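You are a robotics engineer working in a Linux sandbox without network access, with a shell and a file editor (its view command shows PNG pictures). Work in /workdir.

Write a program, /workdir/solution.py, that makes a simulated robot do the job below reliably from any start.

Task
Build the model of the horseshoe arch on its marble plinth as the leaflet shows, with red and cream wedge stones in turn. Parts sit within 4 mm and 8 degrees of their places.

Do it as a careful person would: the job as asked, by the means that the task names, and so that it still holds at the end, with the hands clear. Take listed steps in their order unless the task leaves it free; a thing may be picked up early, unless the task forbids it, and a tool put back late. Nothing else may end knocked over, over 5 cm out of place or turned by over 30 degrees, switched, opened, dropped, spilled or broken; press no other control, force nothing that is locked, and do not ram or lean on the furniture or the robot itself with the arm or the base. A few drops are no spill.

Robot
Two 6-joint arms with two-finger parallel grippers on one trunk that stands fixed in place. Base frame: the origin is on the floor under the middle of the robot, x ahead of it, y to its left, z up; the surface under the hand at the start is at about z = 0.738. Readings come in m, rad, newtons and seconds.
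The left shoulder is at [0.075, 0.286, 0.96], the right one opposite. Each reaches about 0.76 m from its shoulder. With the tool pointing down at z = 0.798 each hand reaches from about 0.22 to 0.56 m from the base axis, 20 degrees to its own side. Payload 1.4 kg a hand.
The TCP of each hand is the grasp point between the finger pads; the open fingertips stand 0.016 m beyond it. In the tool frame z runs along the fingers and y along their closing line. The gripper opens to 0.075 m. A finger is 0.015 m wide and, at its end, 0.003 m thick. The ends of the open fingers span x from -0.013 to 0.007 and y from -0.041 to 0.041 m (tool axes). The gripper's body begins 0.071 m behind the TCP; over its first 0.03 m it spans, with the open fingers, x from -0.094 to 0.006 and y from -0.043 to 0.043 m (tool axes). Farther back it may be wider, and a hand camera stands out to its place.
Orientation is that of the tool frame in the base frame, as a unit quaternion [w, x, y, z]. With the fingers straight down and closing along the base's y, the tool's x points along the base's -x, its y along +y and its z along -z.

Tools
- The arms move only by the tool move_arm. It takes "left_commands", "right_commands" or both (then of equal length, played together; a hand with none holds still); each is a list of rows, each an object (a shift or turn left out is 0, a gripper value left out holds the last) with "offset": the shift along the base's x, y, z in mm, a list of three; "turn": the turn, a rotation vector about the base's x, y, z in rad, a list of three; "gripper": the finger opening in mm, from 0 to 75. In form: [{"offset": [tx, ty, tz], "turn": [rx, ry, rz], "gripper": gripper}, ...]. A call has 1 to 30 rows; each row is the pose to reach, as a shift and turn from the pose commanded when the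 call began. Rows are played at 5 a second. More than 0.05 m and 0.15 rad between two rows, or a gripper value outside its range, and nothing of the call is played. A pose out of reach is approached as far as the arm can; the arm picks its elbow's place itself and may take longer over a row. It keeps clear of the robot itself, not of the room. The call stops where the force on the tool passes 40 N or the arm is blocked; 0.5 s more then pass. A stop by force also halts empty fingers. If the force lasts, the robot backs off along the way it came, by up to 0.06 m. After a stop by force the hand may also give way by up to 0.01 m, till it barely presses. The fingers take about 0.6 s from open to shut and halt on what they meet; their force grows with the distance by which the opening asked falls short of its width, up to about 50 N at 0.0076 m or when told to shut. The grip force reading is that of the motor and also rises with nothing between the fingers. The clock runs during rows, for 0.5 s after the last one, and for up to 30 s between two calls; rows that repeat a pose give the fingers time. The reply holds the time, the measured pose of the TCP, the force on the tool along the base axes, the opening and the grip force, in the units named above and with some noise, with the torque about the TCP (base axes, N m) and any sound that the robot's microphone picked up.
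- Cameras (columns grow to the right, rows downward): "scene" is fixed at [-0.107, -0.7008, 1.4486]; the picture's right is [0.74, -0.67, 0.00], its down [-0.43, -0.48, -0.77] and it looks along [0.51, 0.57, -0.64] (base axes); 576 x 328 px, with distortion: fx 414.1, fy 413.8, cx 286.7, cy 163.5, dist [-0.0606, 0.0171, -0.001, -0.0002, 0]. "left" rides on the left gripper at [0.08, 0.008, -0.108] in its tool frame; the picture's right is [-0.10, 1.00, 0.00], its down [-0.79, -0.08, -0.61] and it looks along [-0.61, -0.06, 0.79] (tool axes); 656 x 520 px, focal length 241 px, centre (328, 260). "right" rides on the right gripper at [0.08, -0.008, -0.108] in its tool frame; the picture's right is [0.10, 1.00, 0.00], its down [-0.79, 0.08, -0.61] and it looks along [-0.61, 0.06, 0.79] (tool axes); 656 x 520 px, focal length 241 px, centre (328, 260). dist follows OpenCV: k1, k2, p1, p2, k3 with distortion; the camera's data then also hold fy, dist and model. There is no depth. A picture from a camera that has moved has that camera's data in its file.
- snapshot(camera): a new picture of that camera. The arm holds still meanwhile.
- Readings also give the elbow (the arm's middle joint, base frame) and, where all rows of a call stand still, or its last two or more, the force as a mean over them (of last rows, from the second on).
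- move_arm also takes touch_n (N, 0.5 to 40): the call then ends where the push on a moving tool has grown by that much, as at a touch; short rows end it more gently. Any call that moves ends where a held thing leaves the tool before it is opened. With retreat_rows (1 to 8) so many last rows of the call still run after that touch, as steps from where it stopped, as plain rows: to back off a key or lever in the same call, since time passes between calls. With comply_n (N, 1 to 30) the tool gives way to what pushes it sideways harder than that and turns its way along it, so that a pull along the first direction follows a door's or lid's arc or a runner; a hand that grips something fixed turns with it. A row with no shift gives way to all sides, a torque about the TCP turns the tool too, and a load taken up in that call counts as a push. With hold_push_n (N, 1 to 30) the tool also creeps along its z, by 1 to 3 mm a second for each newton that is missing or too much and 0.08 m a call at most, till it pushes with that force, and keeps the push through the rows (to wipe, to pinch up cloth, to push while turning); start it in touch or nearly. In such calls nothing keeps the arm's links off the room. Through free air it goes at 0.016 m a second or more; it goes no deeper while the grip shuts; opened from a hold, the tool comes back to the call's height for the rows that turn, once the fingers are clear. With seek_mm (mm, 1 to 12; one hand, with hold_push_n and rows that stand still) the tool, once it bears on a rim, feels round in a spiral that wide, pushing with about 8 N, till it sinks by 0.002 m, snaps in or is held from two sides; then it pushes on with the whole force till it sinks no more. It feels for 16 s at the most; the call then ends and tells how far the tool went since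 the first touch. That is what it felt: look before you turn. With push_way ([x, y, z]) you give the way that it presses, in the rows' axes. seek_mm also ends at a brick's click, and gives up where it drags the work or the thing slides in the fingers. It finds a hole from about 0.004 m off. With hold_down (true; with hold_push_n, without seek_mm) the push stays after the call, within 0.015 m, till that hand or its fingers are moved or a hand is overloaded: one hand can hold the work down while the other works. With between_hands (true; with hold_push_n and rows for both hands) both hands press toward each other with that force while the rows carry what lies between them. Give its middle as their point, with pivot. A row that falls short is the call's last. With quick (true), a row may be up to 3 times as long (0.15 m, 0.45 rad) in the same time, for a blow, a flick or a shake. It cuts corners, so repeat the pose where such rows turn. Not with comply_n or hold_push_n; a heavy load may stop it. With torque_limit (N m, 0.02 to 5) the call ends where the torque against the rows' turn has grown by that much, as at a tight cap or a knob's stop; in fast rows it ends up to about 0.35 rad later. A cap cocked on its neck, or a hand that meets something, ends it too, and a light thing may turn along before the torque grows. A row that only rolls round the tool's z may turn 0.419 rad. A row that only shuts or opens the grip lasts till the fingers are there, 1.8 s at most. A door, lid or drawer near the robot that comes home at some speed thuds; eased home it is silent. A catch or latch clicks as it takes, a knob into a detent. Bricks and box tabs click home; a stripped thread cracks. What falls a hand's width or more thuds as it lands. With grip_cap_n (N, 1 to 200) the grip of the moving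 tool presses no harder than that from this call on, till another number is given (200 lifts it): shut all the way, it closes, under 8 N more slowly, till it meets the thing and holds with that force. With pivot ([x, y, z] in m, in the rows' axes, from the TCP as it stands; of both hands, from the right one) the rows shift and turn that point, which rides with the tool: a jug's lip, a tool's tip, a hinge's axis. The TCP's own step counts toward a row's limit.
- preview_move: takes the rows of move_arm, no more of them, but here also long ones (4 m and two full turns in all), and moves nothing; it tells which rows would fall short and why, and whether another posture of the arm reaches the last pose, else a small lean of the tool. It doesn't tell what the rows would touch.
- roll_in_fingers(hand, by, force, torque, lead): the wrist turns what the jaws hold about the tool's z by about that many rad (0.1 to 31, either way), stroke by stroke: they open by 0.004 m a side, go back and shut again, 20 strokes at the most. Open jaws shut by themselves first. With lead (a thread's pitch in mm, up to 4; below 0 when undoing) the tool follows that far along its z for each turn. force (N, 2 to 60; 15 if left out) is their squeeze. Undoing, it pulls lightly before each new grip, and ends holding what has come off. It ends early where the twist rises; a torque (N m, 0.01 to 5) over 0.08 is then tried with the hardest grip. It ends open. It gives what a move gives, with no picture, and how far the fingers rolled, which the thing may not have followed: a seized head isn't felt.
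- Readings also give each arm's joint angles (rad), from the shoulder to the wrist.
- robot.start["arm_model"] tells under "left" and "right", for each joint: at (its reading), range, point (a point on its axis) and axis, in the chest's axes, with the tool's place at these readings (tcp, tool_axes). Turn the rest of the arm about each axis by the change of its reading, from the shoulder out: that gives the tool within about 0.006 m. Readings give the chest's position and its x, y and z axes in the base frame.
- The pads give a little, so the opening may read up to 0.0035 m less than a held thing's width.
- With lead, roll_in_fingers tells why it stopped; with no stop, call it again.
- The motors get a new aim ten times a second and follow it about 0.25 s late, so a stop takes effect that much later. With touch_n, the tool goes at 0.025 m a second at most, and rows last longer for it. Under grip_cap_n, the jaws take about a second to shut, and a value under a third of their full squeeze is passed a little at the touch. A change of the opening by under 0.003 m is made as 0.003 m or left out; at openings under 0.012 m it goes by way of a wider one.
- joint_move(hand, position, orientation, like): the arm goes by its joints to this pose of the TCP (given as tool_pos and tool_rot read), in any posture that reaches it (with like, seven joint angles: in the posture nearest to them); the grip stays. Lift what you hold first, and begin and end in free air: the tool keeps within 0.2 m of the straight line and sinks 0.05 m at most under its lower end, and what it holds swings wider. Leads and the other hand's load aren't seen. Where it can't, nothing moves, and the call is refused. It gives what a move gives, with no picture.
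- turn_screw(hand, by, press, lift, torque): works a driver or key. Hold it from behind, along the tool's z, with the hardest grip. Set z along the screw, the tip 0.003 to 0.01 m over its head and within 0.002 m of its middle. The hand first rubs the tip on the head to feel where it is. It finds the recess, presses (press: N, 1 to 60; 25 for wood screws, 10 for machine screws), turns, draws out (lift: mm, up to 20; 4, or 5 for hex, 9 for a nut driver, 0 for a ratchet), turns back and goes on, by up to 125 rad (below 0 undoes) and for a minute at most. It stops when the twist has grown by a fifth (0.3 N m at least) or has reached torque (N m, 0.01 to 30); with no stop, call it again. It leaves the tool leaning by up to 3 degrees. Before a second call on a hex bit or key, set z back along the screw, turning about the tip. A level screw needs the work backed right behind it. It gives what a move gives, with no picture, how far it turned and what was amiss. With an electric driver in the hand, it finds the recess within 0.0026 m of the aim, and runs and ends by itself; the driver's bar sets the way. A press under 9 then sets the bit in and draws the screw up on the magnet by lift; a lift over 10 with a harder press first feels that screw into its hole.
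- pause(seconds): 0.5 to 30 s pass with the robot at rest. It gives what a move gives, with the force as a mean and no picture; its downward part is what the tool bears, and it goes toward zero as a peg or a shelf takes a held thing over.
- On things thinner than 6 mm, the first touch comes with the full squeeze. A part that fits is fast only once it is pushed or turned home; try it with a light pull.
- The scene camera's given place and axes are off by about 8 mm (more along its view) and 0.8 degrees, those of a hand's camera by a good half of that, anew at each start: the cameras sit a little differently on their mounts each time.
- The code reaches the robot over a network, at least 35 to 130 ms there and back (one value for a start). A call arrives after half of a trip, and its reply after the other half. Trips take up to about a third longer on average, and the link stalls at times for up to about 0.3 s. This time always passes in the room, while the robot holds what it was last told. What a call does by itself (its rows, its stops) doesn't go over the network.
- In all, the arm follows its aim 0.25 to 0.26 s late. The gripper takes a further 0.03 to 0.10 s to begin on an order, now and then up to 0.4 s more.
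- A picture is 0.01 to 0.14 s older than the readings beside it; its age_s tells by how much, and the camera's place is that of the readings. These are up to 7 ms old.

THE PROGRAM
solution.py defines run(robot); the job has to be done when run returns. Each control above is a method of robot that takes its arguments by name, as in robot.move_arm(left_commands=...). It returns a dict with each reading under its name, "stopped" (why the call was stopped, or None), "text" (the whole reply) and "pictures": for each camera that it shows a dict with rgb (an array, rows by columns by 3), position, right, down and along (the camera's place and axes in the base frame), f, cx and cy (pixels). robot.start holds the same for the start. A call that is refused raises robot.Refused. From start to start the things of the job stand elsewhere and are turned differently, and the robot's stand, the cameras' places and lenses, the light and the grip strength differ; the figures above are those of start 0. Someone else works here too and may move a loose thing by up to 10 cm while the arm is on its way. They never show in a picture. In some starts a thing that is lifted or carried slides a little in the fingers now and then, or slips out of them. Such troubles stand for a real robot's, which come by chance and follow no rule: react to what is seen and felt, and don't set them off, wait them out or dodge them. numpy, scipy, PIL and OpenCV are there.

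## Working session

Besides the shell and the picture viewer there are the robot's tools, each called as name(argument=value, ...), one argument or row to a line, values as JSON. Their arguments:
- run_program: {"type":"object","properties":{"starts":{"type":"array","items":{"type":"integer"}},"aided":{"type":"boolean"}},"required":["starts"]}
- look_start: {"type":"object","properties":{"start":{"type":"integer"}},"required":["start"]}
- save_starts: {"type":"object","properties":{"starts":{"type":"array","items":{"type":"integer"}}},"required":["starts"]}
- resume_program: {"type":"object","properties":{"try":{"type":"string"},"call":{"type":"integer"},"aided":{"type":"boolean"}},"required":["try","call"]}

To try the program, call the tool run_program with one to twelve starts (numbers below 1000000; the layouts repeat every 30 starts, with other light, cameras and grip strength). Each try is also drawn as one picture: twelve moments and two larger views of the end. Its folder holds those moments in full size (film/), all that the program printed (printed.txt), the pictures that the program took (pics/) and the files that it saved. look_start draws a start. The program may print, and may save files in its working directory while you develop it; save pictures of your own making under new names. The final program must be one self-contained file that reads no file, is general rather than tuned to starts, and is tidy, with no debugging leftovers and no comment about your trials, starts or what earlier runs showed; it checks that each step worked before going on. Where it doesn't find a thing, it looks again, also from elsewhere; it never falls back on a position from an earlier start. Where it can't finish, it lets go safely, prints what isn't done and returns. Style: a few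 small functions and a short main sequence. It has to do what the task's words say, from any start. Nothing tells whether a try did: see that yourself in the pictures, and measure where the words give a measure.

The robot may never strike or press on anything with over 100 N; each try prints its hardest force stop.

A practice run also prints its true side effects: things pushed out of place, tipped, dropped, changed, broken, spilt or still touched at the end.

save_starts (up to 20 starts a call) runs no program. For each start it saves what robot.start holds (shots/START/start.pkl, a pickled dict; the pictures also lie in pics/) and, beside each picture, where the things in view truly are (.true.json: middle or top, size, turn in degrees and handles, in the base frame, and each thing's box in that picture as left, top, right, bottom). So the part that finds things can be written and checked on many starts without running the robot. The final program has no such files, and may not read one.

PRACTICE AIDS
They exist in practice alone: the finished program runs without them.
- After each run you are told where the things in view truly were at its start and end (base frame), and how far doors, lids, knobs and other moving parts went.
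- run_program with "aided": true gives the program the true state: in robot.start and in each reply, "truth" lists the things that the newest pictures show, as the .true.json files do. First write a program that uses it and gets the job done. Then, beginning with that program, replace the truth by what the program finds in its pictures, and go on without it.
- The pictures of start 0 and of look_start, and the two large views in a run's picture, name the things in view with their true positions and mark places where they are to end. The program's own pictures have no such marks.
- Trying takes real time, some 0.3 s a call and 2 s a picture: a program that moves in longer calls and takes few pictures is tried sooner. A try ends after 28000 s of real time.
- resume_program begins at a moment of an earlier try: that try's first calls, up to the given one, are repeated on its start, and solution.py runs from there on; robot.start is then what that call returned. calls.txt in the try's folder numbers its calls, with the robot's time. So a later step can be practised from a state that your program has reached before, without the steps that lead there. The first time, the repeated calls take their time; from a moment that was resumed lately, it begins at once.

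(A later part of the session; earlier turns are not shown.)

```bash
cd /workdir/dev; cat src/50_planning.py
```

```text
# ---------------------------------------------------------------- planning

GAPE = 14 * MM  # how much wider than a part the fingers open
HOVER = 0.04
TRANSFER_COST = 3
PLATFORM = np.concatenate([skin(box(x, y, (790, 870)).reshape(-1, 3), 0.015) for x, y in (
    ((0, 145), (-430, 430)), ((100, 162), (220, 380)), ((100, 162), (-380, -220)))])
HAND_BALLS = np.array([(x, y, -83, 12) for x in (-83, -64, -44, -24, -5) for y in (-40, -20, 0, 20, 40)]
                      + [(x, 0, -73, 3) for x in range(-92, 5, 5)]
                      + [(-44, 0, z, 34) for z in (-115, -145, -175)]
                      + [(x, 0, -124, 12) for x in (0, 20, 40, 60)]
                      + [(86, y, -117, 19) for y in (-20, 0, 20)]) * MM
SIGHT = np.linspace((0.08, 0, -0.108), PINCH, 30)[4:-4]  # the line from the camera to the fingertips


def finger_balls(width, opening):
    """Points (x, y, z, radius) on the fingers in all places from one opening to the other."""
    corners = np.roll(FINGER_SIDE, 1, 0)[:7] * MM
    line = np.concatenate([np.linspace(a, b, int(norm(b - a) / (4 * MM)) + 1, endpoint=False)
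                           for a, b in zip(corners, corners[1:])])
    x, z, thick = line[(line[:, 1] > -0.016) | (np.arange(len(line)) % 2 == 0)].T
    layers = np.linspace(width / 2 + 0 * thick, opening / 2 + thick, 3)
    return np.concatenate([np.c_[x, s * y, z, 2 * MM * (z < -0.016)] for y in layers for s in (1, -1)])


def arm_balls(links):
    """Centres and radii of balls round the forearm and the wrist."""
    places = {2: [(-0.03, 0, 0), (-0.06, 0, 0.06), (-0.06, 0, 0.11), (-0.06, 0, 0.16), (-0.06, 0, 0.2)],
              3: [(0, 0, 0), (-0.04, 0, 0.035), (-0.062, 0, WRIST)]}
    centres = np.concatenate([apply(links[:, i], points) for i, points in places.items()], 1)
    return centres, np.full(centres.shape[1], 0.044)


def leeway(q):
    return np.minimum(q - LOWEST, HIGHEST - q).min(-1)


def surface(things):
    return np.concatenate([PLATFORM] + [apply(thing.pose(), thing.kind.shape.skin) for thing in things])


def arm_surface(arm):
    links = arm.links_now()
    centres = np.r_[arm_balls(links[None])[0][0], apply(links[-1], HAND_BALLS[:, :3]), links[:, :3, 3]]
    return (centres[:, None] + 0.05 * unit(RANDOM.normal(size=(60, 3)))).reshape(-1, 3)


class Room:
    """What an arm must not touch: the table, and surfaces given as points."""

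    def __init__(self, *surfaces):
        self.tree = cKDTree(np.concatenate(surfaces), leafsize=32)

    def clearance(self, links, balls, enough):
        """For each posture, the gap between the room and the arm with these balls on its tool.

        Where the tool is the only link given, only the hand is checked.
        """
        gap = np.full(len(links), float(enough))
        hand = [HAND_BALLS[-10:], HAND_BALLS[25:-10], HAND_BALLS[:25], balls[::5], balls]
        for group in [None] * (links.shape[1] > 1) + hand:
            for some in np.array_split(np.flatnonzero(gap > 0), len(gap) // 500 + 1):
                centres, radii = arm_balls(links[some]) if group is None else (
                    apply(links[some, -1], group[:, :3]), group[:, 3])
                distance = self.tree.query(centres, eps=0.03, distance_upper_bound=enough + radii.max())[0]
                height = (centres[..., 2] - TABLE) * np.where(radii > 0, 1, 2.2)  # fingertips may go lower
                gap[some] = np.minimum(gap[some], (np.minimum(distance, height) - radii).min(1))
        return gap.clip(min=0)

    def blinds(self, tools):
        """For each tool pose, whether the room keeps the camera from seeing the fingertips."""
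        return np.isfinite(self.tree.query(apply(tools, SIGHT), distance_upper_bound=3 * MM)[0]).any(1)


def route(arm, room, start, goal, balls):
    """Joint postures from start to goal, by way of a raised posture near each, or None."""
    def raised(q):
        T = arm.links(q)[-1]
        inward = unit((arm.socket - T)[:3, 3] * (1, 1, 0))
        shifts = grid([0.03, 0.07, 0.12, 0.18, 0.25, 0.32], [0, 0.12]) @ [Z, inward]
        return [q, *arm.joints_for(moved(T, shifts)).clip(LOWEST + 0.08, HIGHEST - 0.08)]

    def leg(a, b):
        ends = link_poses(arm.side, np.array([a, b]))
        length = norm(ends[0, -1, :3, 3] - ends[1, -1, :3, 3]) + 0.1 * norm(b - a)
        gap = room.clearance(arm.links(np.linspace(a, b, int(length / 0.012) + 2)), balls, 0.035)
        floor = np.clip(min(gap[0] if a is start else 1, gap[-1] if b is goal else 1) - 1.5 * MM, None, 8 * MM)
        return length * (1 + 25 * np.mean((1 - gap / 0.035) ** 2)) if gap.min() > floor else np.inf

    best = (np.inf, None)
    firsts, lasts = [(leg(start, a), a) for a in raised(start)], [(leg(b, goal), b) for b in raised(goal)]
    for (up, a), (down, b) in sorted(product(firsts, lasts), key=lambda pair: pair[0][0] + pair[1][0]):
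        if up + down + 0.2 * norm(b - a) < best[0]:
            best = min(best, (up + leg(a, b) + down, [start, a, b, goal]), key=lambda way: way[0])
    return best[1]


class Station:
    """A pose at which a part is taken or left, with the cost of each arm and grasp there.

    The shifts lead in from free air.  The owner is the part that is taken, or the seat.  A wide
    station is turned against its part, which the fingers turn square as they shut from wide open.
    """

    def __init__(self, kind, T, arms, room, shifts=(HOVER * Z, 0 * Z), cost=0, owner=None, wide=False):
        self.kind, self.pose, self.arms, self.room = kind, T, arms, room
        self.shifts, self.owner, self.wide, self.checked = np.array(shifts), owner, wide, False
        tools = T @ kind.likes @ kind.grasps[:, None]
        usable = tools[..., 2, 2] < -0.2
        if isinstance(owner, Seat):
            usable = (tools[..., 2, 2] < 0.3) & (kind.costs[:, None] < 2)
        self.costs = np.full((len(arms), *usable.shape), np.inf, np.float32)
        for costs, arm in zip(self.costs, arms):
            q = arm.joints_for(self.path(tools[usable]))
            free = leeway(q).min(0)
            costs[usable] = np.where(free > 0.04, 2 * np.exp(-free.clip(0) / 0.1), np.inf)
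            costs[usable] += (0.6 / q[..., 2].min(0)) ** 4  # a stretched arm is unsteady
            for failed in arm.failures:
                costs += 2 * np.exp(-(((tools - failed) * (3, 3, 3, 30)) ** 2).sum((2, 3)))
        tilt = np.arccos(-tools[..., 2, 2].clip(-1, 1))
        self.costs += cost + TRANSFER_COST / 2 + kind.costs[:, None] + 0.4 * tilt ** 2

    def path(self, tools):
        return tools + (pose(self.shifts) - np.eye(4))[:, None]

    def check(self):
        """Adds what it costs to come near other things."""
        for (costs, arm), width in product(zip(self.costs, self.arms), set(self.kind.widths)):
            grasp, like = np.nonzero(np.isfinite(costs) & (self.kind.widths == width)[:, None])
            if len(grasp) and not self.checked:
                tools = self.path(self.pose @ self.kind.likes[like] @ self.kind.grasps[grasp])
                q = solve_joints(arm.side, inv(arm.base.pose()) @ tools)
                links = arm.base.pose() @ link_poses(arm.side, q.reshape(-1, 6))
                balls = finger_balls(OPEN, OPEN) if self.wide else finger_balls(width, width + GAPE)
                gap = self.room.clearance(links, balls, 12 * MM).reshape(q.shape[:2]).min(0)
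                costs[grasp, like] += np.where(gap > 2.5 * MM, 2.5 * (1 - gap / (12 * MM)) ** 3, np.inf)
                if isinstance(self.owner, Seat) and not self.kind.round:
                    costs[grasp, like] += 1.5 * self.room.blinds(links[-len(grasp):, -1])
        self.checked = True
        return self

    def hold(self, choice):
        """The arm, the tool's pose in the part's frame, and the width, for a choice of grasp."""
        arm, grasp = np.unravel_index(choice, self.costs.shape[:2])
        like = self.kind.likes[self.costs[arm, grasp].argmin()]
        return self.arms[arm], like @ self.kind.grasps[grasp], self.kind.widths[grasp]


def cheapest_chain(layers):
    """The cheapest way through one station of each layer, as cost, stations and grasps."""
    if not all(layers):
        return np.inf, [], []
    tables = {id(layer): np.array([station.costs.min(2).ravel() for station in layer]) for layer in layers}
    while True:
        total, trail = np.zeros(len(layers[0])), []
        for before, after in zip(layers, layers[1:]):
            taken = total[:, None] + tables[id(before)]
            left = taken.min(0) + tables[id(after)]
            total = left.min(1)
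            trail.append((taken.argmin(0), left.argmin(1)))
        if np.isinf(total.min()):
            return np.inf, [], []
        picks, choices = [total.argmin()], []
        for origin, choice in reversed(trail):
            choices.insert(0, choice[picks[0]])
            picks.insert(0, origin[choices[0]])
        if all(layer[i].checked for layer, i in zip(layers, picks)):
            return total.min(), [layer[i] for layer, i in zip(layers, picks)], choices
        for layer, i in zip(layers, picks):
            if not layer[i].checked:
                layer[i].check()
                tables[id(layer)][i] = layer[i].costs.min(2).ravel()


def free_spots(world, kind, points):
    """Roomy places on the table, among those over which the things were laid out."""
    cells = world.cells[::3, ::3].reshape(-1, 3)
    x, y, _ = (cells - world.plinth.middle()).T
    cells = cells[x < np.abs(y) - 0.18, :2]
    sides = ConvexHull(world.ground).equations
    inside = -(cells @ sides[:, :2].T + sides[:, 2]).max(1)
    taken = np.concatenate([points, *world.reserved])[::3, :2]
    room = np.minimum(cKDTree(taken).query(cells)[0], np.where(inside > 0, inside + 0.05, 0))
    spots = []
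    while len(spots) < 20 and room.max() > np.abs(kind.shape.corners[:, :2]).max() + 0.016:
        spots.append(np.r_[cells[room.argmax()], 0])
        room[norm(cells - spots[-1][:2], axis=1) < 0.06] = 0
    return spots


def stops_for(world, arms, kind, rests, gap):
    """Stations at which a part can be let go over the table, by that gap, in one of the resting poses."""
    points = surface(world.standing())
    room, front = Room(points), min(x for x, _ in world.ground)
    return [Station(kind, pose(spot) @ heading @ rest, arms, room, (HOVER * Z, gap * Z),
                    min(i, 1) + np.exp((front - spot[0]) / 0.04))
            for spot in free_spots(world, kind, points) for i, rest in enumerate(rests)
            for heading in spins(Z, 1 if kind.round and abs(rest[2, 2]) > 0.9 else 12)]


def sources_for(arms, part, others):
    """Stations at which a part can be taken from the table among these surfaces."""
    T, middle = part.pose(), part.middle()
    stations = [Station(part.kind, T, arms, Room(others), owner=part)]
    if not part.kind.round and stations[0].check().costs.min() > 4.5:
        room = Room(others, surface([part]))
        stations += [Station(part.kind, pose(middle, turn * Z) @ pose(-middle) @ T, arms, room,
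                             cost=1 + 6 * abs(turn), owner=part, wide=True) for turn in span(0.6, 0.15) if turn]
    return stations


def source_in_hand(arms, part):
    """The station of a part that a hand holds already."""
    kind = part.kind.held_by(inv(part.relative()), part.parent.width)
    station = Station(kind, part.pose(), arms, None, owner=part)
    station.costs[:], station.checked = np.inf, True
    station.costs[arms.index(part.parent), -1] = 0
    return station


def plan_transfer(world, arms, parts, seats):
    """The stations and grasps by which one of the parts gets to a seat, or with no seats aside."""
    sources, axes = [], world.plinth.pose()[:3, :3].T
    for part in parts:
        others = surface(thing for thing in world.standing() if thing is not part)
        if part.parent in arms:
            sources.append(source_in_hand(arms, part))
        elif part.parent:
            sources += [Station(part.kind, part.pose(), arms, Room(others), (shifts - shifts[-1]) @ axes, owner=part)
                        for shifts, _ in part.seat.ways[:1]]
        else:
            sources += sources_for(arms, part, others)
    kind, room = sources[0].kind, Room(surface(t for t in world.standing() if not t.parent or t not in parts))
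    goals = [Station(kind, world.plinth.pose() @ seat.local, arms, room, shifts @ axes, cost, seat)
             for seat in seats for shifts, cost in seat.ways]
    best = cheapest_chain([sources, goals])
    usual = kind.rests[:2 if kind in STONES else 1]
    for rests, gap in ((usual, 0.5 * MM), (kind.rests[:kind.steady] if world.upset else usual, 4 * MM)):
        stops = []
        for count in (1, 2, 3):
            if best[0] > (count + 1.5) * TRANSFER_COST:
                stops = stops or stops_for(world, arms, kind, rests, gap)
                layers = [sources] + [stops] * count + [goals] * bool(seats)
                best = min(best, cheapest_chain(layers), key=lambda plan: plan[0])
        if best[1]:
            break
    return best[1:]


def cost_to_take(arms, part, others):
    return min(station.check().costs.min() for station in sources_for(arms, part, others))


def blockers(world, arms, part):
    """Loose parts that have to go before this one can be taken."""
    staying = [thing for thing in world.standing() if thing not in world.loose()]
    going = []
    if np.isfinite(cost_to_take(arms, part, surface(staying))):
        for other in sorted(world.loose(), key=lambda other: -norm(other.middle() - part.middle()))[:-1]:
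            far = norm(other.middle() - part.middle()) > 0.3
            free = far or np.isfinite(cost_to_take(arms, part, surface(staying + [other])))
            (staying if free else going).append(other)
    return going


def free_grasps(steps):
    """For each seat from the springers on, the tool poses that the model itself leaves free."""
    ground = pose((1, 0, TABLE))
    built, result = [apply(ground, PLINTH.shape.skin)], []
    for step in steps:
        room = Room(*built)
        for seat in step:
            kind = seat.kind
            built.append(apply(ground @ seat.local, kind.shape.skin))
            if not kind.round:
                tools = (seat.local @ kind.likes @ kind.grasps[kind.costs < 1.2, None]).reshape(-1, 4, 4)
                tools = tools + (pose(seat.ways[-1][0]) - np.eye(4))[:, None]
                balls = finger_balls(kind.widths[0], kind.widths[0] + GAPE)
                gap = room.clearance(ground @ tools[-1, :, None], balls, 4 * MM)
                result.append(tools[0, (gap > 3 * MM) & (tools[0, :, 2, 2] < 0.3)])
    return result


def sweep(start, goal):
    """Points of the table that the plinth passes over between two poses."""
    slab = PLINTH.shape.skin[PLINTH.shape.skin[:, 2] < 2 * MM][::3]
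    return np.linspace(apply(start, slab), apply(goal, slab), 5)[1:].reshape(-1, 3)


def plan_stand(world, arms, grasps):
    """A nearby pose in which the arms reach all seats of the plinth, or None if it may stay."""
    def awkwardness(T):
        return sum(8 / (0.1 + sum((leeway(arm.joints_for(T @ tools)) > 0.07).sum() for arm in arms)) ** 1.5
                   for tools in grasps)

    now = world.plinth.pose()
    best = (awkwardness(now) - 1.5, None)
    if best[0] > 0:
        leaflet = cKDTree(surface([world.leaflet])[:, :2])
        for x, y, turn in grid(span(0.042, 0.0105), span(0.042, 0.021), span(0.36, 0.06)):
            T = moved(now, (x, y, 0), turn * Z)
            if x < 0.005 and np.hypot(x, y) < 0.043 and leaflet.query(sweep(now, T)[:, :2])[0].min() > 0.008:
                cost = awkwardness(T) + abs(turn) + 5 * abs(y) + 0.4 * len(in_the_way(world, sweep(now, T)))
                best = min(best, (cost, T), key=lambda stand: stand[0])
    return best[1]


def in_the_way(world, points):
    tree = cKDTree(points[:, :2])
    return [part for part in world.loose()
            if tree.query(apply(part.pose(), part.kind.shape.corners)[:, :2])[0].min() < 0.012]


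def viewpoint(world, arms, point, used, ideal=None):
    """An arm and a tool pose that show the point, not from where it was looked at before.

    The camera comes near the ideal place; with none it looks down from a forearm's length.
    """
    room, best = Room(surface(world.standing())), (np.inf, None, None)
    for arm in arms:
        turn, radius, z = grid(span(0.9, 0.15), np.arange(0.14, 0.56, 0.04), (1, 1.05, 1.1, 1.15)).T
        outward = pose(turn=np.outer(turn, Z))[:, :3, :3] @ unit((point - arm.socket[:3, 3]) * (1, 1, 0))
        eyes = arm.socket[:3, 3] * (1, 1, 0) + outward * radius[:, None] + np.outer(z, Z)
        rays = unit(point - eyes)
        right = unit(np.cross(Z + outward * 0.7, rays))
        cameras = pose(eyes)
        cameras[:, :3, :3] = np.stack([right, np.cross(rays, right), rays], 2)
        tools = cameras @ pose(turn=-0.36 * X) @ inv(arm.mount)
        q = arm.joints_for(tools)
        costs = 0.08 * norm(q - arm.q, axis=1) + (3 * np.abs(norm(point - eyes, axis=1) - 0.36) + rays[:, 2]
                                                  if ideal is None else 6 * norm(eyes - ideal, axis=1))
        for eye in used:
            costs += np.exp(-(norm(eyes - eye, axis=1) / 0.13) ** 2)
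        safe = (tools[:, 2, 3] > 0.92) if world.leaflet else (tools[:, 2, 3] > 1.03) & (radius < 0.31)
        costs[~safe | (leeway(q) < 0.1) | (eyes[:, 0] < 0.18)] = np.inf
        for i in np.argsort(costs):
            if costs[i] < best[0] and not world.hidden(point, eyes[i]) and room.clearance(
                    arm.links(q[i])[None], finger_balls(OPEN, OPEN), 0.05) >= 0.05:
                best = (costs[i], arm, tools[i])
    return best[1:]
```

```bash
cd /workdir/dev; head -c 29000 src/60_acting.py
```

```text
# ---------------------------------------------------------------- moving an arm

GRIP_FORCE = 25
DITHER = np.array([10, 12, -13, 11, 10, 10]) * 1e-3  # joint swings that just overcome the friction
SLIDES = (5, 0.3, 5, 5, 20, 5), (8, 0.5, 8, 40, 200, 40)  # how a part may shift, or also turn, between the pads


class Arm(ArmModel):
    """Moves an arm to true poses."""

    def __init__(self, robot, world, hand):
        super().__init__(world.belief, hand, robot.start)
        self.robot, self.world, self.other = robot, world, None
        self.command, self.goal = tool_pose(robot.start, hand), self.pose()
        self.unsure = 0  # how far the command is in doubt since a stop, from 0 to 1
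        self.load, self.parked = None, False
        self.borne = []  # the weights that the commands make up for
        self.failures = []  # tool poses at which a step did not work
        self.rest = self.socket @ pose(turn=self.side * Z) @ pose((0.25, 0, 0.07), -0.2 * Y) @ POINTING_DOWN

    def send(self, poses, opening=None, **options):
        """Commands poses as they are read; gives the pose reached and why the robot stopped."""
        grip = {} if opening is None else {"gripper": float(min(opening / MM, 75))}
        rows = [{"offset": (shift / MM).tolist(), "turn": turn.tolist(), **grip}
                for shift, turn in zip(*step_to(self.command, poses))]
        try:
            reply = self.robot.move_arm(**{self.hand + "_commands": rows}, **options)
        except self.robot.Refused as refusal:
            return self.command, f"a move was refused: {refusal}"
        reached = tool_pose(reply, self.hand)
        self.read(reached)
        self.width, self.command, self.parked = reply[self.hand + "_width"], poses[-1], False
        for arm in (self, self.other) if reply["stopped"] else ():
            arm.command, arm.unsure = tool_pose(reply, arm.hand), 1
        return reached, reply["stopped"] or ""

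    def play(self, poses, opening=None, **options):
        """Like send, for any number of poses; raises a Setback if the arm is held up or loses its load."""
        for first in range(0, len(poses), 30):
            reached, stop = self.send(poses[first:first + 30], opening, **options)
            shift, turn = step_to(self.command, reached)
            if norm(shift) > 0.05:
                share = np.linspace(0.1, 1, 10)[:, None]
                stop = self.send(moved(self.command, share * shift, share * turn))[1] or "the arm fell short"
            if self.load and (self.width < 12 * MM or "left the tool" in stop):
                part, self.load, self.borne, self.goal = self.load, None, [], self.pose()
                self.open(part.kind.widths[0] + GAPE)
                self.world.lose([part], "slipped out of the fingers")
            if stop:
                self.goal = self.pose()
                raise Setback(stop)

    def posture(self, T):
        """The joint angles to command for true tool poses that lie close together."""
        q = self.joints_for(T)
        middle = q.reshape(-1, 6).mean(0)
        return q - sag(self.side, middle) - joint_torques(self.side, middle, self.borne) / STIFFNESS

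    def follow(self, postures, goal, opening=None):
        self.goal = goal
        limited = postures.clip(LOWEST * (1, 1, 0, 1, 1, 1), HIGHEST)
        self.play(self.socket @ link_poses(self.side, limited)[:, -1], opening)

    def glide(self, T, step=0.008, dither=0.45, settle=0.0):
        """Moves straight to T.  Dither on the way and fading dither at the end unstick the joints."""
        shift, turn = step_to(self.goal, T)
        count = int(max(norm(shift) / step, norm(turn) / 0.06)) + 1
        fading = np.linspace(settle, 0, int(12 * settle) + 1)
        share = np.r_[np.arange(1, count + 1) / count, np.ones(len(fading))][:, None]
        swing = np.r_[np.full(count, dither), fading] * (-1) ** np.arange(len(share))
        self.follow(self.posture(moved(self.goal, share * shift, share * turn)) + np.outer(swing, DITHER), T)

    def travel(self, T, room, opening=None):
        """Moves to T round whatever is in the way, and slowly where it comes near."""
        balls = finger_balls(self.width, opening or self.width)[::3]
        if self.load:
            points = self.load.kind.shape.skin
            points = apply(self.load.relative(), points[::len(points) // 60])
            balls = np.r_[balls, np.c_[points, np.zeros(len(points))]]
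        way = route(self, room, solve_joints(self.side, inv(self.socket) @ self.command), self.posture(T), balls)
        if way is None:
            raise Setback("there is no free way for the arm")
        fine = np.concatenate([np.linspace(a, b, 50) for a, b in zip(way, way[1:])])
        links = self.links(fine)
        strides = room.clearance(links[1:], balls, 0.05).clip(min=0.006) * 0.8
        shifts, turns = (norm(step, axis=1) for step in step_to(links[:-1, -1], links[1:, -1]))
        rows = np.r_[0, np.max([shifts / strides, turns / 0.13, np.abs(np.diff(fine, axis=0)).max(1) / 0.17], 0).cumsum()]
        count = int(rows[-1]) + 3
        speed = np.minimum(np.arange(1, count + 1), np.arange(count, 0, -1)).clip(max=3)
        times = speed.cumsum() / speed.sum() * rows[-1]
        self.follow(np.transpose([np.interp(times, rows, joint) for joint in fine.T]), T, opening)

    def open(self, opening):
        if abs(self.width - min(opening, OPEN)) > 3 * MM:
            self.play(np.array([self.command]), opening)

    def shut(self):
        self.play(np.array([self.command] * 3), 0, grip_cap_n=GRIP_FORCE)

    def release(self):
        """Gives the load's weight over to what it rests on, and opens."""
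        self.borne = []
        self.glide(self.goal, dither=0)
        self.load = None
        self.send(np.array([self.command]), self.width + GAPE)

    def settle_at(self, T):
        """Comes to rest at T; after a stop, where it ends up tells from which pose the robot counts."""
        self.glide(T, 0.006, settle=1)
        miss = np.clip(step_to(T, self.pose()), [[-0.006], [-0.02]], [[0.006], [0.02]])
        self.unsure = max(self.unsure, 0.5 * (2 * MM < norm(miss[0]) < 6 * MM))
        self.command = moved(self.command, *self.unsure * miss)
        self.unsure /= 1 + self.unsure


# ---------------------------------------------------------------- looking, taking and leaving

class Hands:
    """What both arms can do, with the help of their cameras."""

    def __init__(self, robot):
        self.robot, self.world, self.steps = robot, World(), building_steps()
        self.arms = [Arm(robot, self.world, hand) for hand in SIDES]
        self.arms[0].other, self.arms[1].other = self.arms[::-1]
        self.seats = [seat for step in self.steps for seat in step]
        self.looks = []
        self.unchecked = False  # whether a hand has been at the arch since it was last inspected

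    def travel(self, arm, T, opening=None):
        if T is not arm.rest:
            self.park(arm.other)
        arm.travel(T, Room(surface(self.world.standing()), arm_surface(arm.other)), opening)

    def park(self, arm):
        if not arm.parked:
            self.travel(arm, arm.rest)
            arm.parked = True

    def look(self, arm):
        view = self.world.observe(arm, self.robot.snapshot(camera=arm.hand)["pictures"][arm.hand])
        if arm.load:
            self.world.belief.loosen(arm.load.slot, (0.15, 0.03, 0.15, 1, 4, 1))
            self.world.realign(view, arm.load, *SLIDES)
        return view

    def look_at(self, point, arms=None, ideal=None):
        used = [eye for target, eye in self.looks if norm(target - point) < 0.08]
        arm, T = viewpoint(self.world, arms or self.arms, point, used, ideal)
        self.looks.append((point, (T @ arm.mount)[:3, 3] if arm else point))
        if arm:
            self.travel(arm, T)
            return self.look(arm)

    def part_in(self, seat):
        return next((part for part in self.world.parts if part.seat is seat), None)

    def arch(self):
        """The seated parts that can still be knocked out of place."""
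        seats = self.seats[8:] if self.part_in(self.seats[8]) else self.steps[3]
        return [part for part in map(self.part_in, seats) if part]

    def guides(self, seat):
        """The parts that a part has to be fitted into on its way to the seat."""
        return list(map(self.part_in, {TYMPANUM: self.steps[3], RED: self.steps[4], CREAM: self.steps[4]}.get(seat.kind, [])))

    def target_of(self, seat, shift=0 * Z):
        """A seat's pose in the plinth's frame: the panel enters where the springers are, the stones follow the panel."""
        guides = [part.relative() for part in self.guides(seat)]
        if seat.kind is TYMPANUM and shift[2] > 0.01:
            right, left = (apply(T, -0.02 * X)[1] for T in guides)
            return moved(seat.local, (right + left) / 2 * Y, (right - left) / 0.104 * Z)
        return guides[0] @ inv(self.seats[8].local) @ seat.local if seat.kind in STONES else seat.local

    def measure(self, view, part, seat):
        """Takes a part to be on the seat, and fits it from there; gives whether it shows."""
        home = self.target_of(seat)
        part.attach(self.world.plinth, home, seat.doubts[0], home)
        part.seat = seat
        if view:
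            self.world.realign(view, part, *seat.doubts[1:])
        return bool(view) and part.shows() and (part.kind is not RED or has_colour(view, view.redness, RED, part.pose()))

    def inspect(self, parts, arms=None):
        """Measures seated parts from the front.  It takes two views to call one out of place, three to call it lost."""
        doubted, astray, absent = list(parts), [part for part in parts if part.astray], []
        for attempt in range(4):
            view = doubted and self.look_at(np.mean([part.middle() for part in doubted], 0), None if attempt else arms,
                                            apply(self.world.plinth.pose(), (0, -0.25, 0.27)))
            for part in doubted[:] if view else ():
                if not self.measure(view, part, part.seat):
                    absent += [part] * (part.share > 0.3)
                elif part.in_place() or part in astray:
                    doubted.remove(part)
                    part.astray = not part.in_place()
                else:
                    astray.append(part)
        self.unchecked = False
        gone = [part for part in doubted if absent.count(part) > 2 and not any(
            other.seat.rests_on(part.seat) for other in parts if other not in doubted)]
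        if gone:
            self.world.lose(gone, "is not on its seat")

    def steer(self, arm, target, tolerance):
        """Brings the tool to target(), which every picture tells better."""
        for grace in (0, 1, 2, 2):
            if leeway(arm.joints_for(target())) < -0.03:
                break
            arm.settle_at(target())
            self.look(arm)
            shift, turn = step_to(arm.pose(), target())
            if np.hypot(norm(shift * (1, 1, 0.6)), 0.04 * norm(turn)) < tolerance + grace * MM:
                return
        raise Setback("the hand does not get to its place")

    def pick(self, station, choice):
        arm, grasp, width = station.hold(choice)
        part, planned = station.owner, station.owner.pose()
        square, opening = inv(planned) @ station.pose, OPEN if station.wide else width + GAPE

        def target(shift=0 * Z):
            if part not in self.world.parts or not part.kind.near(planned, part.pose(), 0.006, 0.12):
                raise Setback(f"the {part.kind.name} is not where it was")
            upright = part.kind.round and abs(planned[2, 2]) > 0.9
            return moved((moved(planned, (part.pose() - planned)[:3, 3]) if upright else part.pose()) @ square @ grasp, shift)

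        self.travel(arm, target(station.shifts[0]), opening)
        view = self.look(arm)
        if part.seat:
            self.unchecked, part.astray = True, part.astray and not part.amiss()
            if part.amiss():
                raise Setback(f"the {part.kind.name} does not show where it was")
        elif part in self.world.parts and not part.shows():
            self.world.realign(view, part, 10 * ON_TABLE)
            if part.amiss():
                self.world.lose([part], "does not show where it was")
        way_out = [target(shift) for shift in station.shifts[-2::-1]]
        try:
            arm.glide(way_out[-1], settle=0.6)
            self.steer(arm, target, (1.1 if part.kind is FOOT else 1.8) * MM)
            held = inv(arm.pose()) @ target() @ inv(grasp)
            arm.shut()
            if not -5 * MM < arm.width - width < (25 if station.wide else 4) * MM:
                arm.open(opening)
                self.world.lose([part], "was not between the fingers")
            shift, turn = step_to(inv(grasp), held)
            doubt = (3, 1, 3, 150, 50, 150) if station.wide else (0.7, 0.3, 0.7, 12, 20, 12)
            part.attach(arm, moved(inv(grasp), shift * (1, 0, 1), turn * Y), doubt, pose(PINCH))
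            arm.load, part.seat, part.astray = part, None, False
            arm.borne = [(6, apply(part.relative(), part.kind.shape.middle), part.kind.weight)]
            way_out = [moved(arm.goal, shift) for shift in station.shifts[-2::-1]]
        finally:
            for T in way_out:
                arm.glide(T)
        self.look(arm)

    def place(self, station, choice):
        """Brings the held part to a seat or to a stop on the table, and lets go once it is there."""
        arm, grasp, _ = station.hold(choice)
        part, seat, plinth = arm.load, station.owner, self.world.plinth
        part.local = part.local @ inv(grasp @ part.relative())  # the same pose, as the plan sees it

        def target(shift):
            goal = plinth.pose() @ self.target_of(seat, shift) if seat else station.pose
            if seat and not part.kind.near(plinth.pose() @ seat.local, station.pose, 0.008, 0.1):
                raise Setback("the plinth was moved")
            if seat and part.amiss() or not part.kind.near(part.relative(), inv(grasp), 0.005, 0.2):
                raise Setback(f"the {part.kind.name} slid in the fingers")
            return moved(goal, shift) @ inv(part.relative())

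        self.travel(arm, target(station.shifts[0]))
        view = self.look(arm)
        for guide in self.guides(seat) if seat else ():
            if not self.measure(view, guide, guide.seat):
                self.measure(None, guide, guide.seat)
            elif not guide.in_place():
                self.inspect([guide], [arm])
                raise Setback(f"the {guide.kind.name} seems to have moved")
        way_out = [target(shift) for shift in station.shifts[-2::-1]]
        try:
            if seat:
                self.unchecked = True
                self.insert(arm, station, target)
            else:
                arm.glide(target(station.shifts[-1]), 0.005, settle=0.5)
            arm.release()
            part.attach(None, station.pose, 1.5 * ON_TABLE)
            part.judged_from = np.inf
            if seat:
                self.measure(None, part, seat)
        finally:
            for T in way_out:
                arm.glide(T)
        view = self.look(arm)
        if seat and not (part.kind.round and self.measure(view, part, seat) and part.in_place()):
            self.inspect([part] if part.kind.round else self.arch(), [arm])

    def insert(self, arm, station, target):
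        """Takes the held part onto its rod or into its groove; where it does not enter, aims anew."""
        seat, (aim, home) = station.owner, station.shifts[1:]
        way, deep = unit(aim - home), norm(aim - home) > 0.02
        entered, slack = (aim - 0.013 * way, 3.5 * MM) if deep else (home, seat.slack)
        for attempt, aside in enumerate(np.outer((0, 0, 1, -1, 2, -2, 0), self.world.plinth.pose()[:3, 1] * MM)):
            self.steer(arm, lambda: target(aim + aside), 1.3 * MM)
            wedged = 2.5 * MM * (attempt == 6 and seat.kind in STONES)  # a wedged stone settles once it is free
            if self.advance_to(arm, target, entered + aside, way, slack + wedged):
                if not deep or self.advance_to(arm, target, home, way, seat.slack):
                    return
                break
        raise Setback(f"the {station.kind.name} did not go in")

    def advance_to(self, arm, target, shift, way, slack):
        """Moves in against the way, gently; gives whether the part got to the shift."""
        stride = 5 * MM if arm.load.kind is TYMPANUM else 1.5 * MM  # a lingering panel would turn the springers
        for beyond in (0, 1 * MM, 2 * MM):
            T = target(shift - beyond * way)
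            arm.glide(T, max(stride, norm(step_to(arm.goal, T)[0]) / 20), settle=0.5)
            self.look(arm)
            short = step_to(target(shift) @ pose(PINCH), arm.pose() @ pose(PINCH))[0]
            if short @ way < slack and norm(short) < slack + 3 * MM:
                return True
            if short @ way > 5 * MM and beyond:
                break
        return False

    def carry(self, parts, seats):
        """Does the next pick or place that brings one of the parts to a seat, or else aside."""
        stations, choices = plan_transfer(self.world, self.arms, parts, seats)
        if stations:
            held = parts[0].parent in self.arms
            try:
                (self.place if held else self.pick)(stations[held], choices[0])
            except Setback:
                arm, grasp, _ = stations[held].hold(choices[0])
                arm.failures.append(stations[held].pose @ grasp)
                raise
        return bool(stations)

    def set_aside(self, part, depth=3):
        """Moves a part to a free spot, and before it whatever keeps the hand from it."""
        if part.parent in self.arms or self.carry([part], []):
            return self.carry([part], [])
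        return depth and not part.seat and self.make_room(part, depth - 1)

    def make_room(self, part, depth=3):
        others = blockers(self.world, self.arms, part)
        arm = min(self.arms, key=lambda arm: norm(arm.socket[:3, 3] - part.middle()))
        lane = part.middle() + np.outer(np.linspace(0, 0.25, 50), unit(arm.socket[:3, 3] - part.middle()))
        self.world.reserved += [lane + 0.03 * Y, lane - 0.03 * Y] * bool(others)
        return any(self.set_aside(other, depth) for other in others)

    def push_home(self, part):
        """Pushes a low stone that stands out back against the panel, with shut fingers."""
        part.pushes += 1
        home = self.world.plinth.pose() @ self.target_of(part.seat)
        out = home[:3, 2] * (1, 1, 0)
        others = Room(surface(thing for thing in self.world.standing() if thing is not part))
        station = Station(OUTER_FACE, home, self.arms, others, (0.025 * out, 0 * out)).check()
        if np.isinf(station.costs.min()):
            return False
        arm, grasp, _ = station.hold(station.costs.min(2).argmin())
        arm.failures.append(home @ grasp)  # should it be needed again, another way is tried

        def target(gap):
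            return moved(self.world.plinth.pose() @ self.target_of(part.seat) @ grasp, gap * out)

        self.travel(arm, moved(target(0.03), 0.01 * Z), 1 * MM)
        self.look(arm)
        self.steer(arm, lambda: target(0.015), 1.5 * MM)
        self.unchecked, part.astray = True, False
        try:
            arm.glide(target(-2 * MM * part.pushes), 1 * MM, settle=0.5)
        finally:
            arm.glide(target(0.03))
        self.inspect(self.arch(), [arm])
        return True

    def pull_rod(self, x, shift):
        """Takes the rod at x low down and draws it by the shift, and the plinth with it."""
        world = self.world

        def rod():
            return world.plinth.pose() @ pose(x * X)

        station = Station(ROD, rod(), self.arms, Room(surface(world.standing())), (0.1 * Z, 0 * Z)).check()
        station.costs += Station(ROD, moved(rod(), shift), self.arms, Room(surface(world.loose() + [world.leaflet])),
                                 (0.1 * Z, 0 * Z)).check().costs
        if np.isinf(station.costs.min()):
            return False
        arm, grasp, width = station.hold(station.costs.min(2).argmin())
        self.travel(arm, moved(rod() @ grasp, (ROD_TOP * MM + 0.03 - grasp[2, 3]) * Z), width + GAPE)
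        above = arm.goal
        self.look(arm)
        try:
            self.steer(arm, lambda: rod() @ grasp, 1.5 * MM)
            arm.shut()
            start = arm.pose()
            for _ in range(4):
                rest = shift - step_to(start, arm.pose())[0] * (1, 1, 0)
                if rest @ unit(shift) > 3 * MM:
                    arm.glide(moved(arm.goal, rest), 0.003)
            shift = step_to(start, arm.pose())[0] * (1, 1, 0)
            arm.glide(moved(start, shift), 0.003)
        finally:
            arm.open(width + GAPE)
            arm.glide(moved(arm.goal, (above - arm.goal)[2, 3] * Z))
        axis = unit(rod()[:3, 3] + shift - apply(world.plinth.pose(), -x * X)) * np.sign(x)
        world.plinth.attach(None, pose(rod()[:3, 3] + shift - x * axis, np.arctan2(axis[1], axis[0]) * Z), 4 * ON_TABLE)
        self.look(arm)
        return True


# ---------------------------------------------------------------- the job

SIGHTS = [(-0.13, -0.38), (-0.13, 0.38), (0.15, -0.4), (0.15, 0.4), (-0.19, 0), (0.12, 0), (0, -0.62), (0, 0.62)]


class Builder(Hands):
    def __init__(self, robot):
        super().__init__(robot)
        self.stand = None  # the plinth's pose when its reach was last checked
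        self.next_stand = None

    def survey(self):
        """Finds the plinth and the leaflet, and learns both arms' errors from them."""
        world = self.world
        for arm in self.arms:
            arm.open(OPEN)
        for y in (0.01, -0.01, -0.35, 0.35, -0.15, 0.15, -0.55, 0.55) * 2:
            if not world.plinth:
                self.look_at(np.array([0.5, y, TABLE]), [self.arms[y < 0]])
        if not world.plinth:
            raise Setback("the plinth was not found")
        for arm in sorted(self.arms, key=lambda arm: arm.parked):
            for i, (x, y) in enumerate([(0, 0), (0, 0), (0, 0), (0.2, 0), (0.2, -0.15), (0.2, 0.15)] * 2):
                if i < 3 or arm.rough() or not world.leaflet:
                    self.look_at(world.plinth.middle() + (x, y, 0), [arm])
        if not world.leaflet:
            raise Setback("the leaflet, which the arms have to avoid, was not found")

    def find_seated(self, view):
        """Notes lost parts that have come to lie on an open seat."""
        world = self.world
        for seat in self.open_seats() if world.upset else ():
            if seat.kind in world.missing() and not self.part_in(seat):
                part = Thing(world.belief, seat.kind, seat.local, 0)
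                if self.measure(view, part, seat) and part.share > 0.5:
                    world.parts.append(part)
                    self.inspect([part])
                else:
                    world.belief.release(part.slot)

    def search(self):
        """Looks round until every part is accounted for, or the whole table has been seen twice."""
        world, tried = self.world, []
        sights = list(world.plinth.middle()[:2] + SIGHTS) * 2
        while world.missing() and sights:
            unsure = [part for part in world.loose() if not part.confirmed()
                      and part.kind in world.missing() and tried.count(part) < 2]
            if unsure:
                hand = min(self.arms, key=lambda arm: arm.parked).pose()[:3, 3]
                tried.append(min(unsure, key=lambda part: norm(part.middle() - hand)))
                self.look_at(tried[-1].middle())
            else:
                self.find_seated(self.look_at(np.r_[(world.lost_at or sights).pop(0)[:2], TABLE + 0.025]))
            world.upset |= len(sights) <= 8
        for part in world.loose():
            if not part.confirmed():
                world.forget(part)
        world.lost_at.clear()
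        world.expected = {kind: min(count, sum(part.kind is kind for part in world.parts))
                          for kind, count in STOCK.items()}
        world.ground = world.ground or [*apply(world.plinth.pose(), PLINTH.shape.pieces[0])[:, :2],
                                        *(part.middle()[:2] for part in world.parts)]

    def draw_plinth_near(self):
        """If a seat is out of reach, shifts the plinth, by less than 5 cm and 30 degrees."""
        world = self.world
        if self.next_stand is None:
            self.next_stand = plan_stand(world, self.arms, free_grasps(self.steps))
        if self.next_stand is not None:
            world.reserved = [sweep(world.plinth.pose(), self.next_stand)]
            for part in in_the_way(world, world.reserved[0]):
                self.set_aside(part)
            for _ in range(6):
                shifts = {x: apply(self.next_stand - world.plinth.pose(), x * X) for x in (ROD_X * MM, -ROD_X * MM)}
                x = max(shifts, key=lambda x: norm(shifts[x]))
                if norm(shifts[x]) < 0.007 or not self.pull_rod(x, shifts[x] * min(1, 0.035 / norm(shifts[x]))):
                    break
        world.reserved, self.next_stand = [], None

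    def fetch_shut_in(self):
        """Brings out the parts that the growing model would keep the hands from."""
        world = self.world
        for part in world.loose():
            last = max(i for i, seat in enumerate(self.seats) if seat.kind is part.kind)
            model = [apply(world.plinth.pose() @ seat.local, seat.kind.shape.skin) for seat in self.seats[:last]]
            bare = surface([world.plinth, world.leaflet])
            if part in world.parts and (cost_to_take(self.arms, part, np.concatenate([bare, *model]))
                                        > cost_to_take(self.arms, part, bare) + 2):
                self.set_aside(part)

    def prepare(self):
        """Makes sure that all parts are known and, each time the plinth stands anew, within reach."""
        world = self.world
        if not world.leaflet:
            self.survey()
        self.search()
        if self.stand is None or not PLINTH.near(self.stand, world.plinth.pose(), 0.01, 0.1):
            self.draw_plinth_near()
            self.fetch_shut_in()
            self.stand = world.plinth.pose()

    def sits(self, seat):
        part = self.part_in(seat)
        return bool(part) and not part.astray

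    def open_seats(self):
        """The seats that the first unfinished step still has to fill."""
        return next(filter(None, ([seat for seat in step if not self.sits(seat)] for step in self.steps)), [])

    def mend(self, seats):
        """Pushes back a low stone, or takes off what was built on top of a seat that needs work."""
        if any(part and part.stands_out() and self.push_home(part) for part in map(self.part_in, seats)):
            return True
        step = next(i for i, step in enumerate(self.steps) if seats[0] in step)
        above = [part for later in self.steps[step + 1:] for part in map(self.part_in, later) if part]
        return bool(above) and self.set_aside(above[-1])

    def supply(self, kind):
        """The loose parts of a kind; one that has fallen onto the plinth goes first."""
        parts = self.world.loose(kind)
        if not parts:
            self.world.expected, self.world.upset = dict(STOCK), True
            raise Setback(f"a {kind.name} was not found")
        return [part for part in parts if apply(part.pose(), kind.shape.corners)[:, 2].min() > TABLE + 0.01] or parts

    def advance(self):
        """Does one more move toward the finished model; gives False when none is left to do."""
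        self.looks.clear()
        held = [arm.load for arm in self.arms if arm.load]
        if not held:
            if self.unchecked:
                self.inspect(self.arch())
            self.prepare()
            for arm in sorted(self.arms, key=lambda arm: arm.parked):
                if not self.open_seats():
                    self.inspect(self.arch(), [arm])
        seats = self.open_seats()
        if not held and (not seats or self.mend(seats)):
            return bool(seats)
        parts = held or [part for part in map(self.part_in, seats) if part][:1] or self.supply(seats[0].kind)
        seats = [seat for seat in seats if self.part_in(seat) in (None, *parts) and seat.kind is parts[0].kind]
        if seats and not (held and held[0].amiss()) and self.carry(parts, seats):
            return True
        return self.set_aside(held[0]) if held else any(self.make_room(part) for part in parts)

    def let_go(self):
        """Puts down what a hand still holds; gives False when there is no more to do."""
        return any(self.set_aside(arm.load) for arm in self.arms if arm.load)


def persist(move, patience):
    """Repeats a move until it has no more to do, or the same thing has gone wrong too of
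```

```bash
cd /workdir/dev; tail -c +29001 src/60_acting.py
```

```text
ten."""
    setbacks = []
    for _ in range(200):
        try:
            if not move():
                return
        except Setback as setback:
            print("Setback:", setback)
            setbacks.append(str(setback))
            if setbacks.count(str(setback)) > patience or len(setbacks) > 5 * patience:
                return


def run(robot):
    builder = Builder(robot)
    persist(builder.advance, 8)
    persist(builder.let_go, 2)
    left = [seat.kind.name for seat in builder.seats if not builder.sits(seat)]
    print("Not in place: " + ", ".join(left) if left else "The arch is built.")
```

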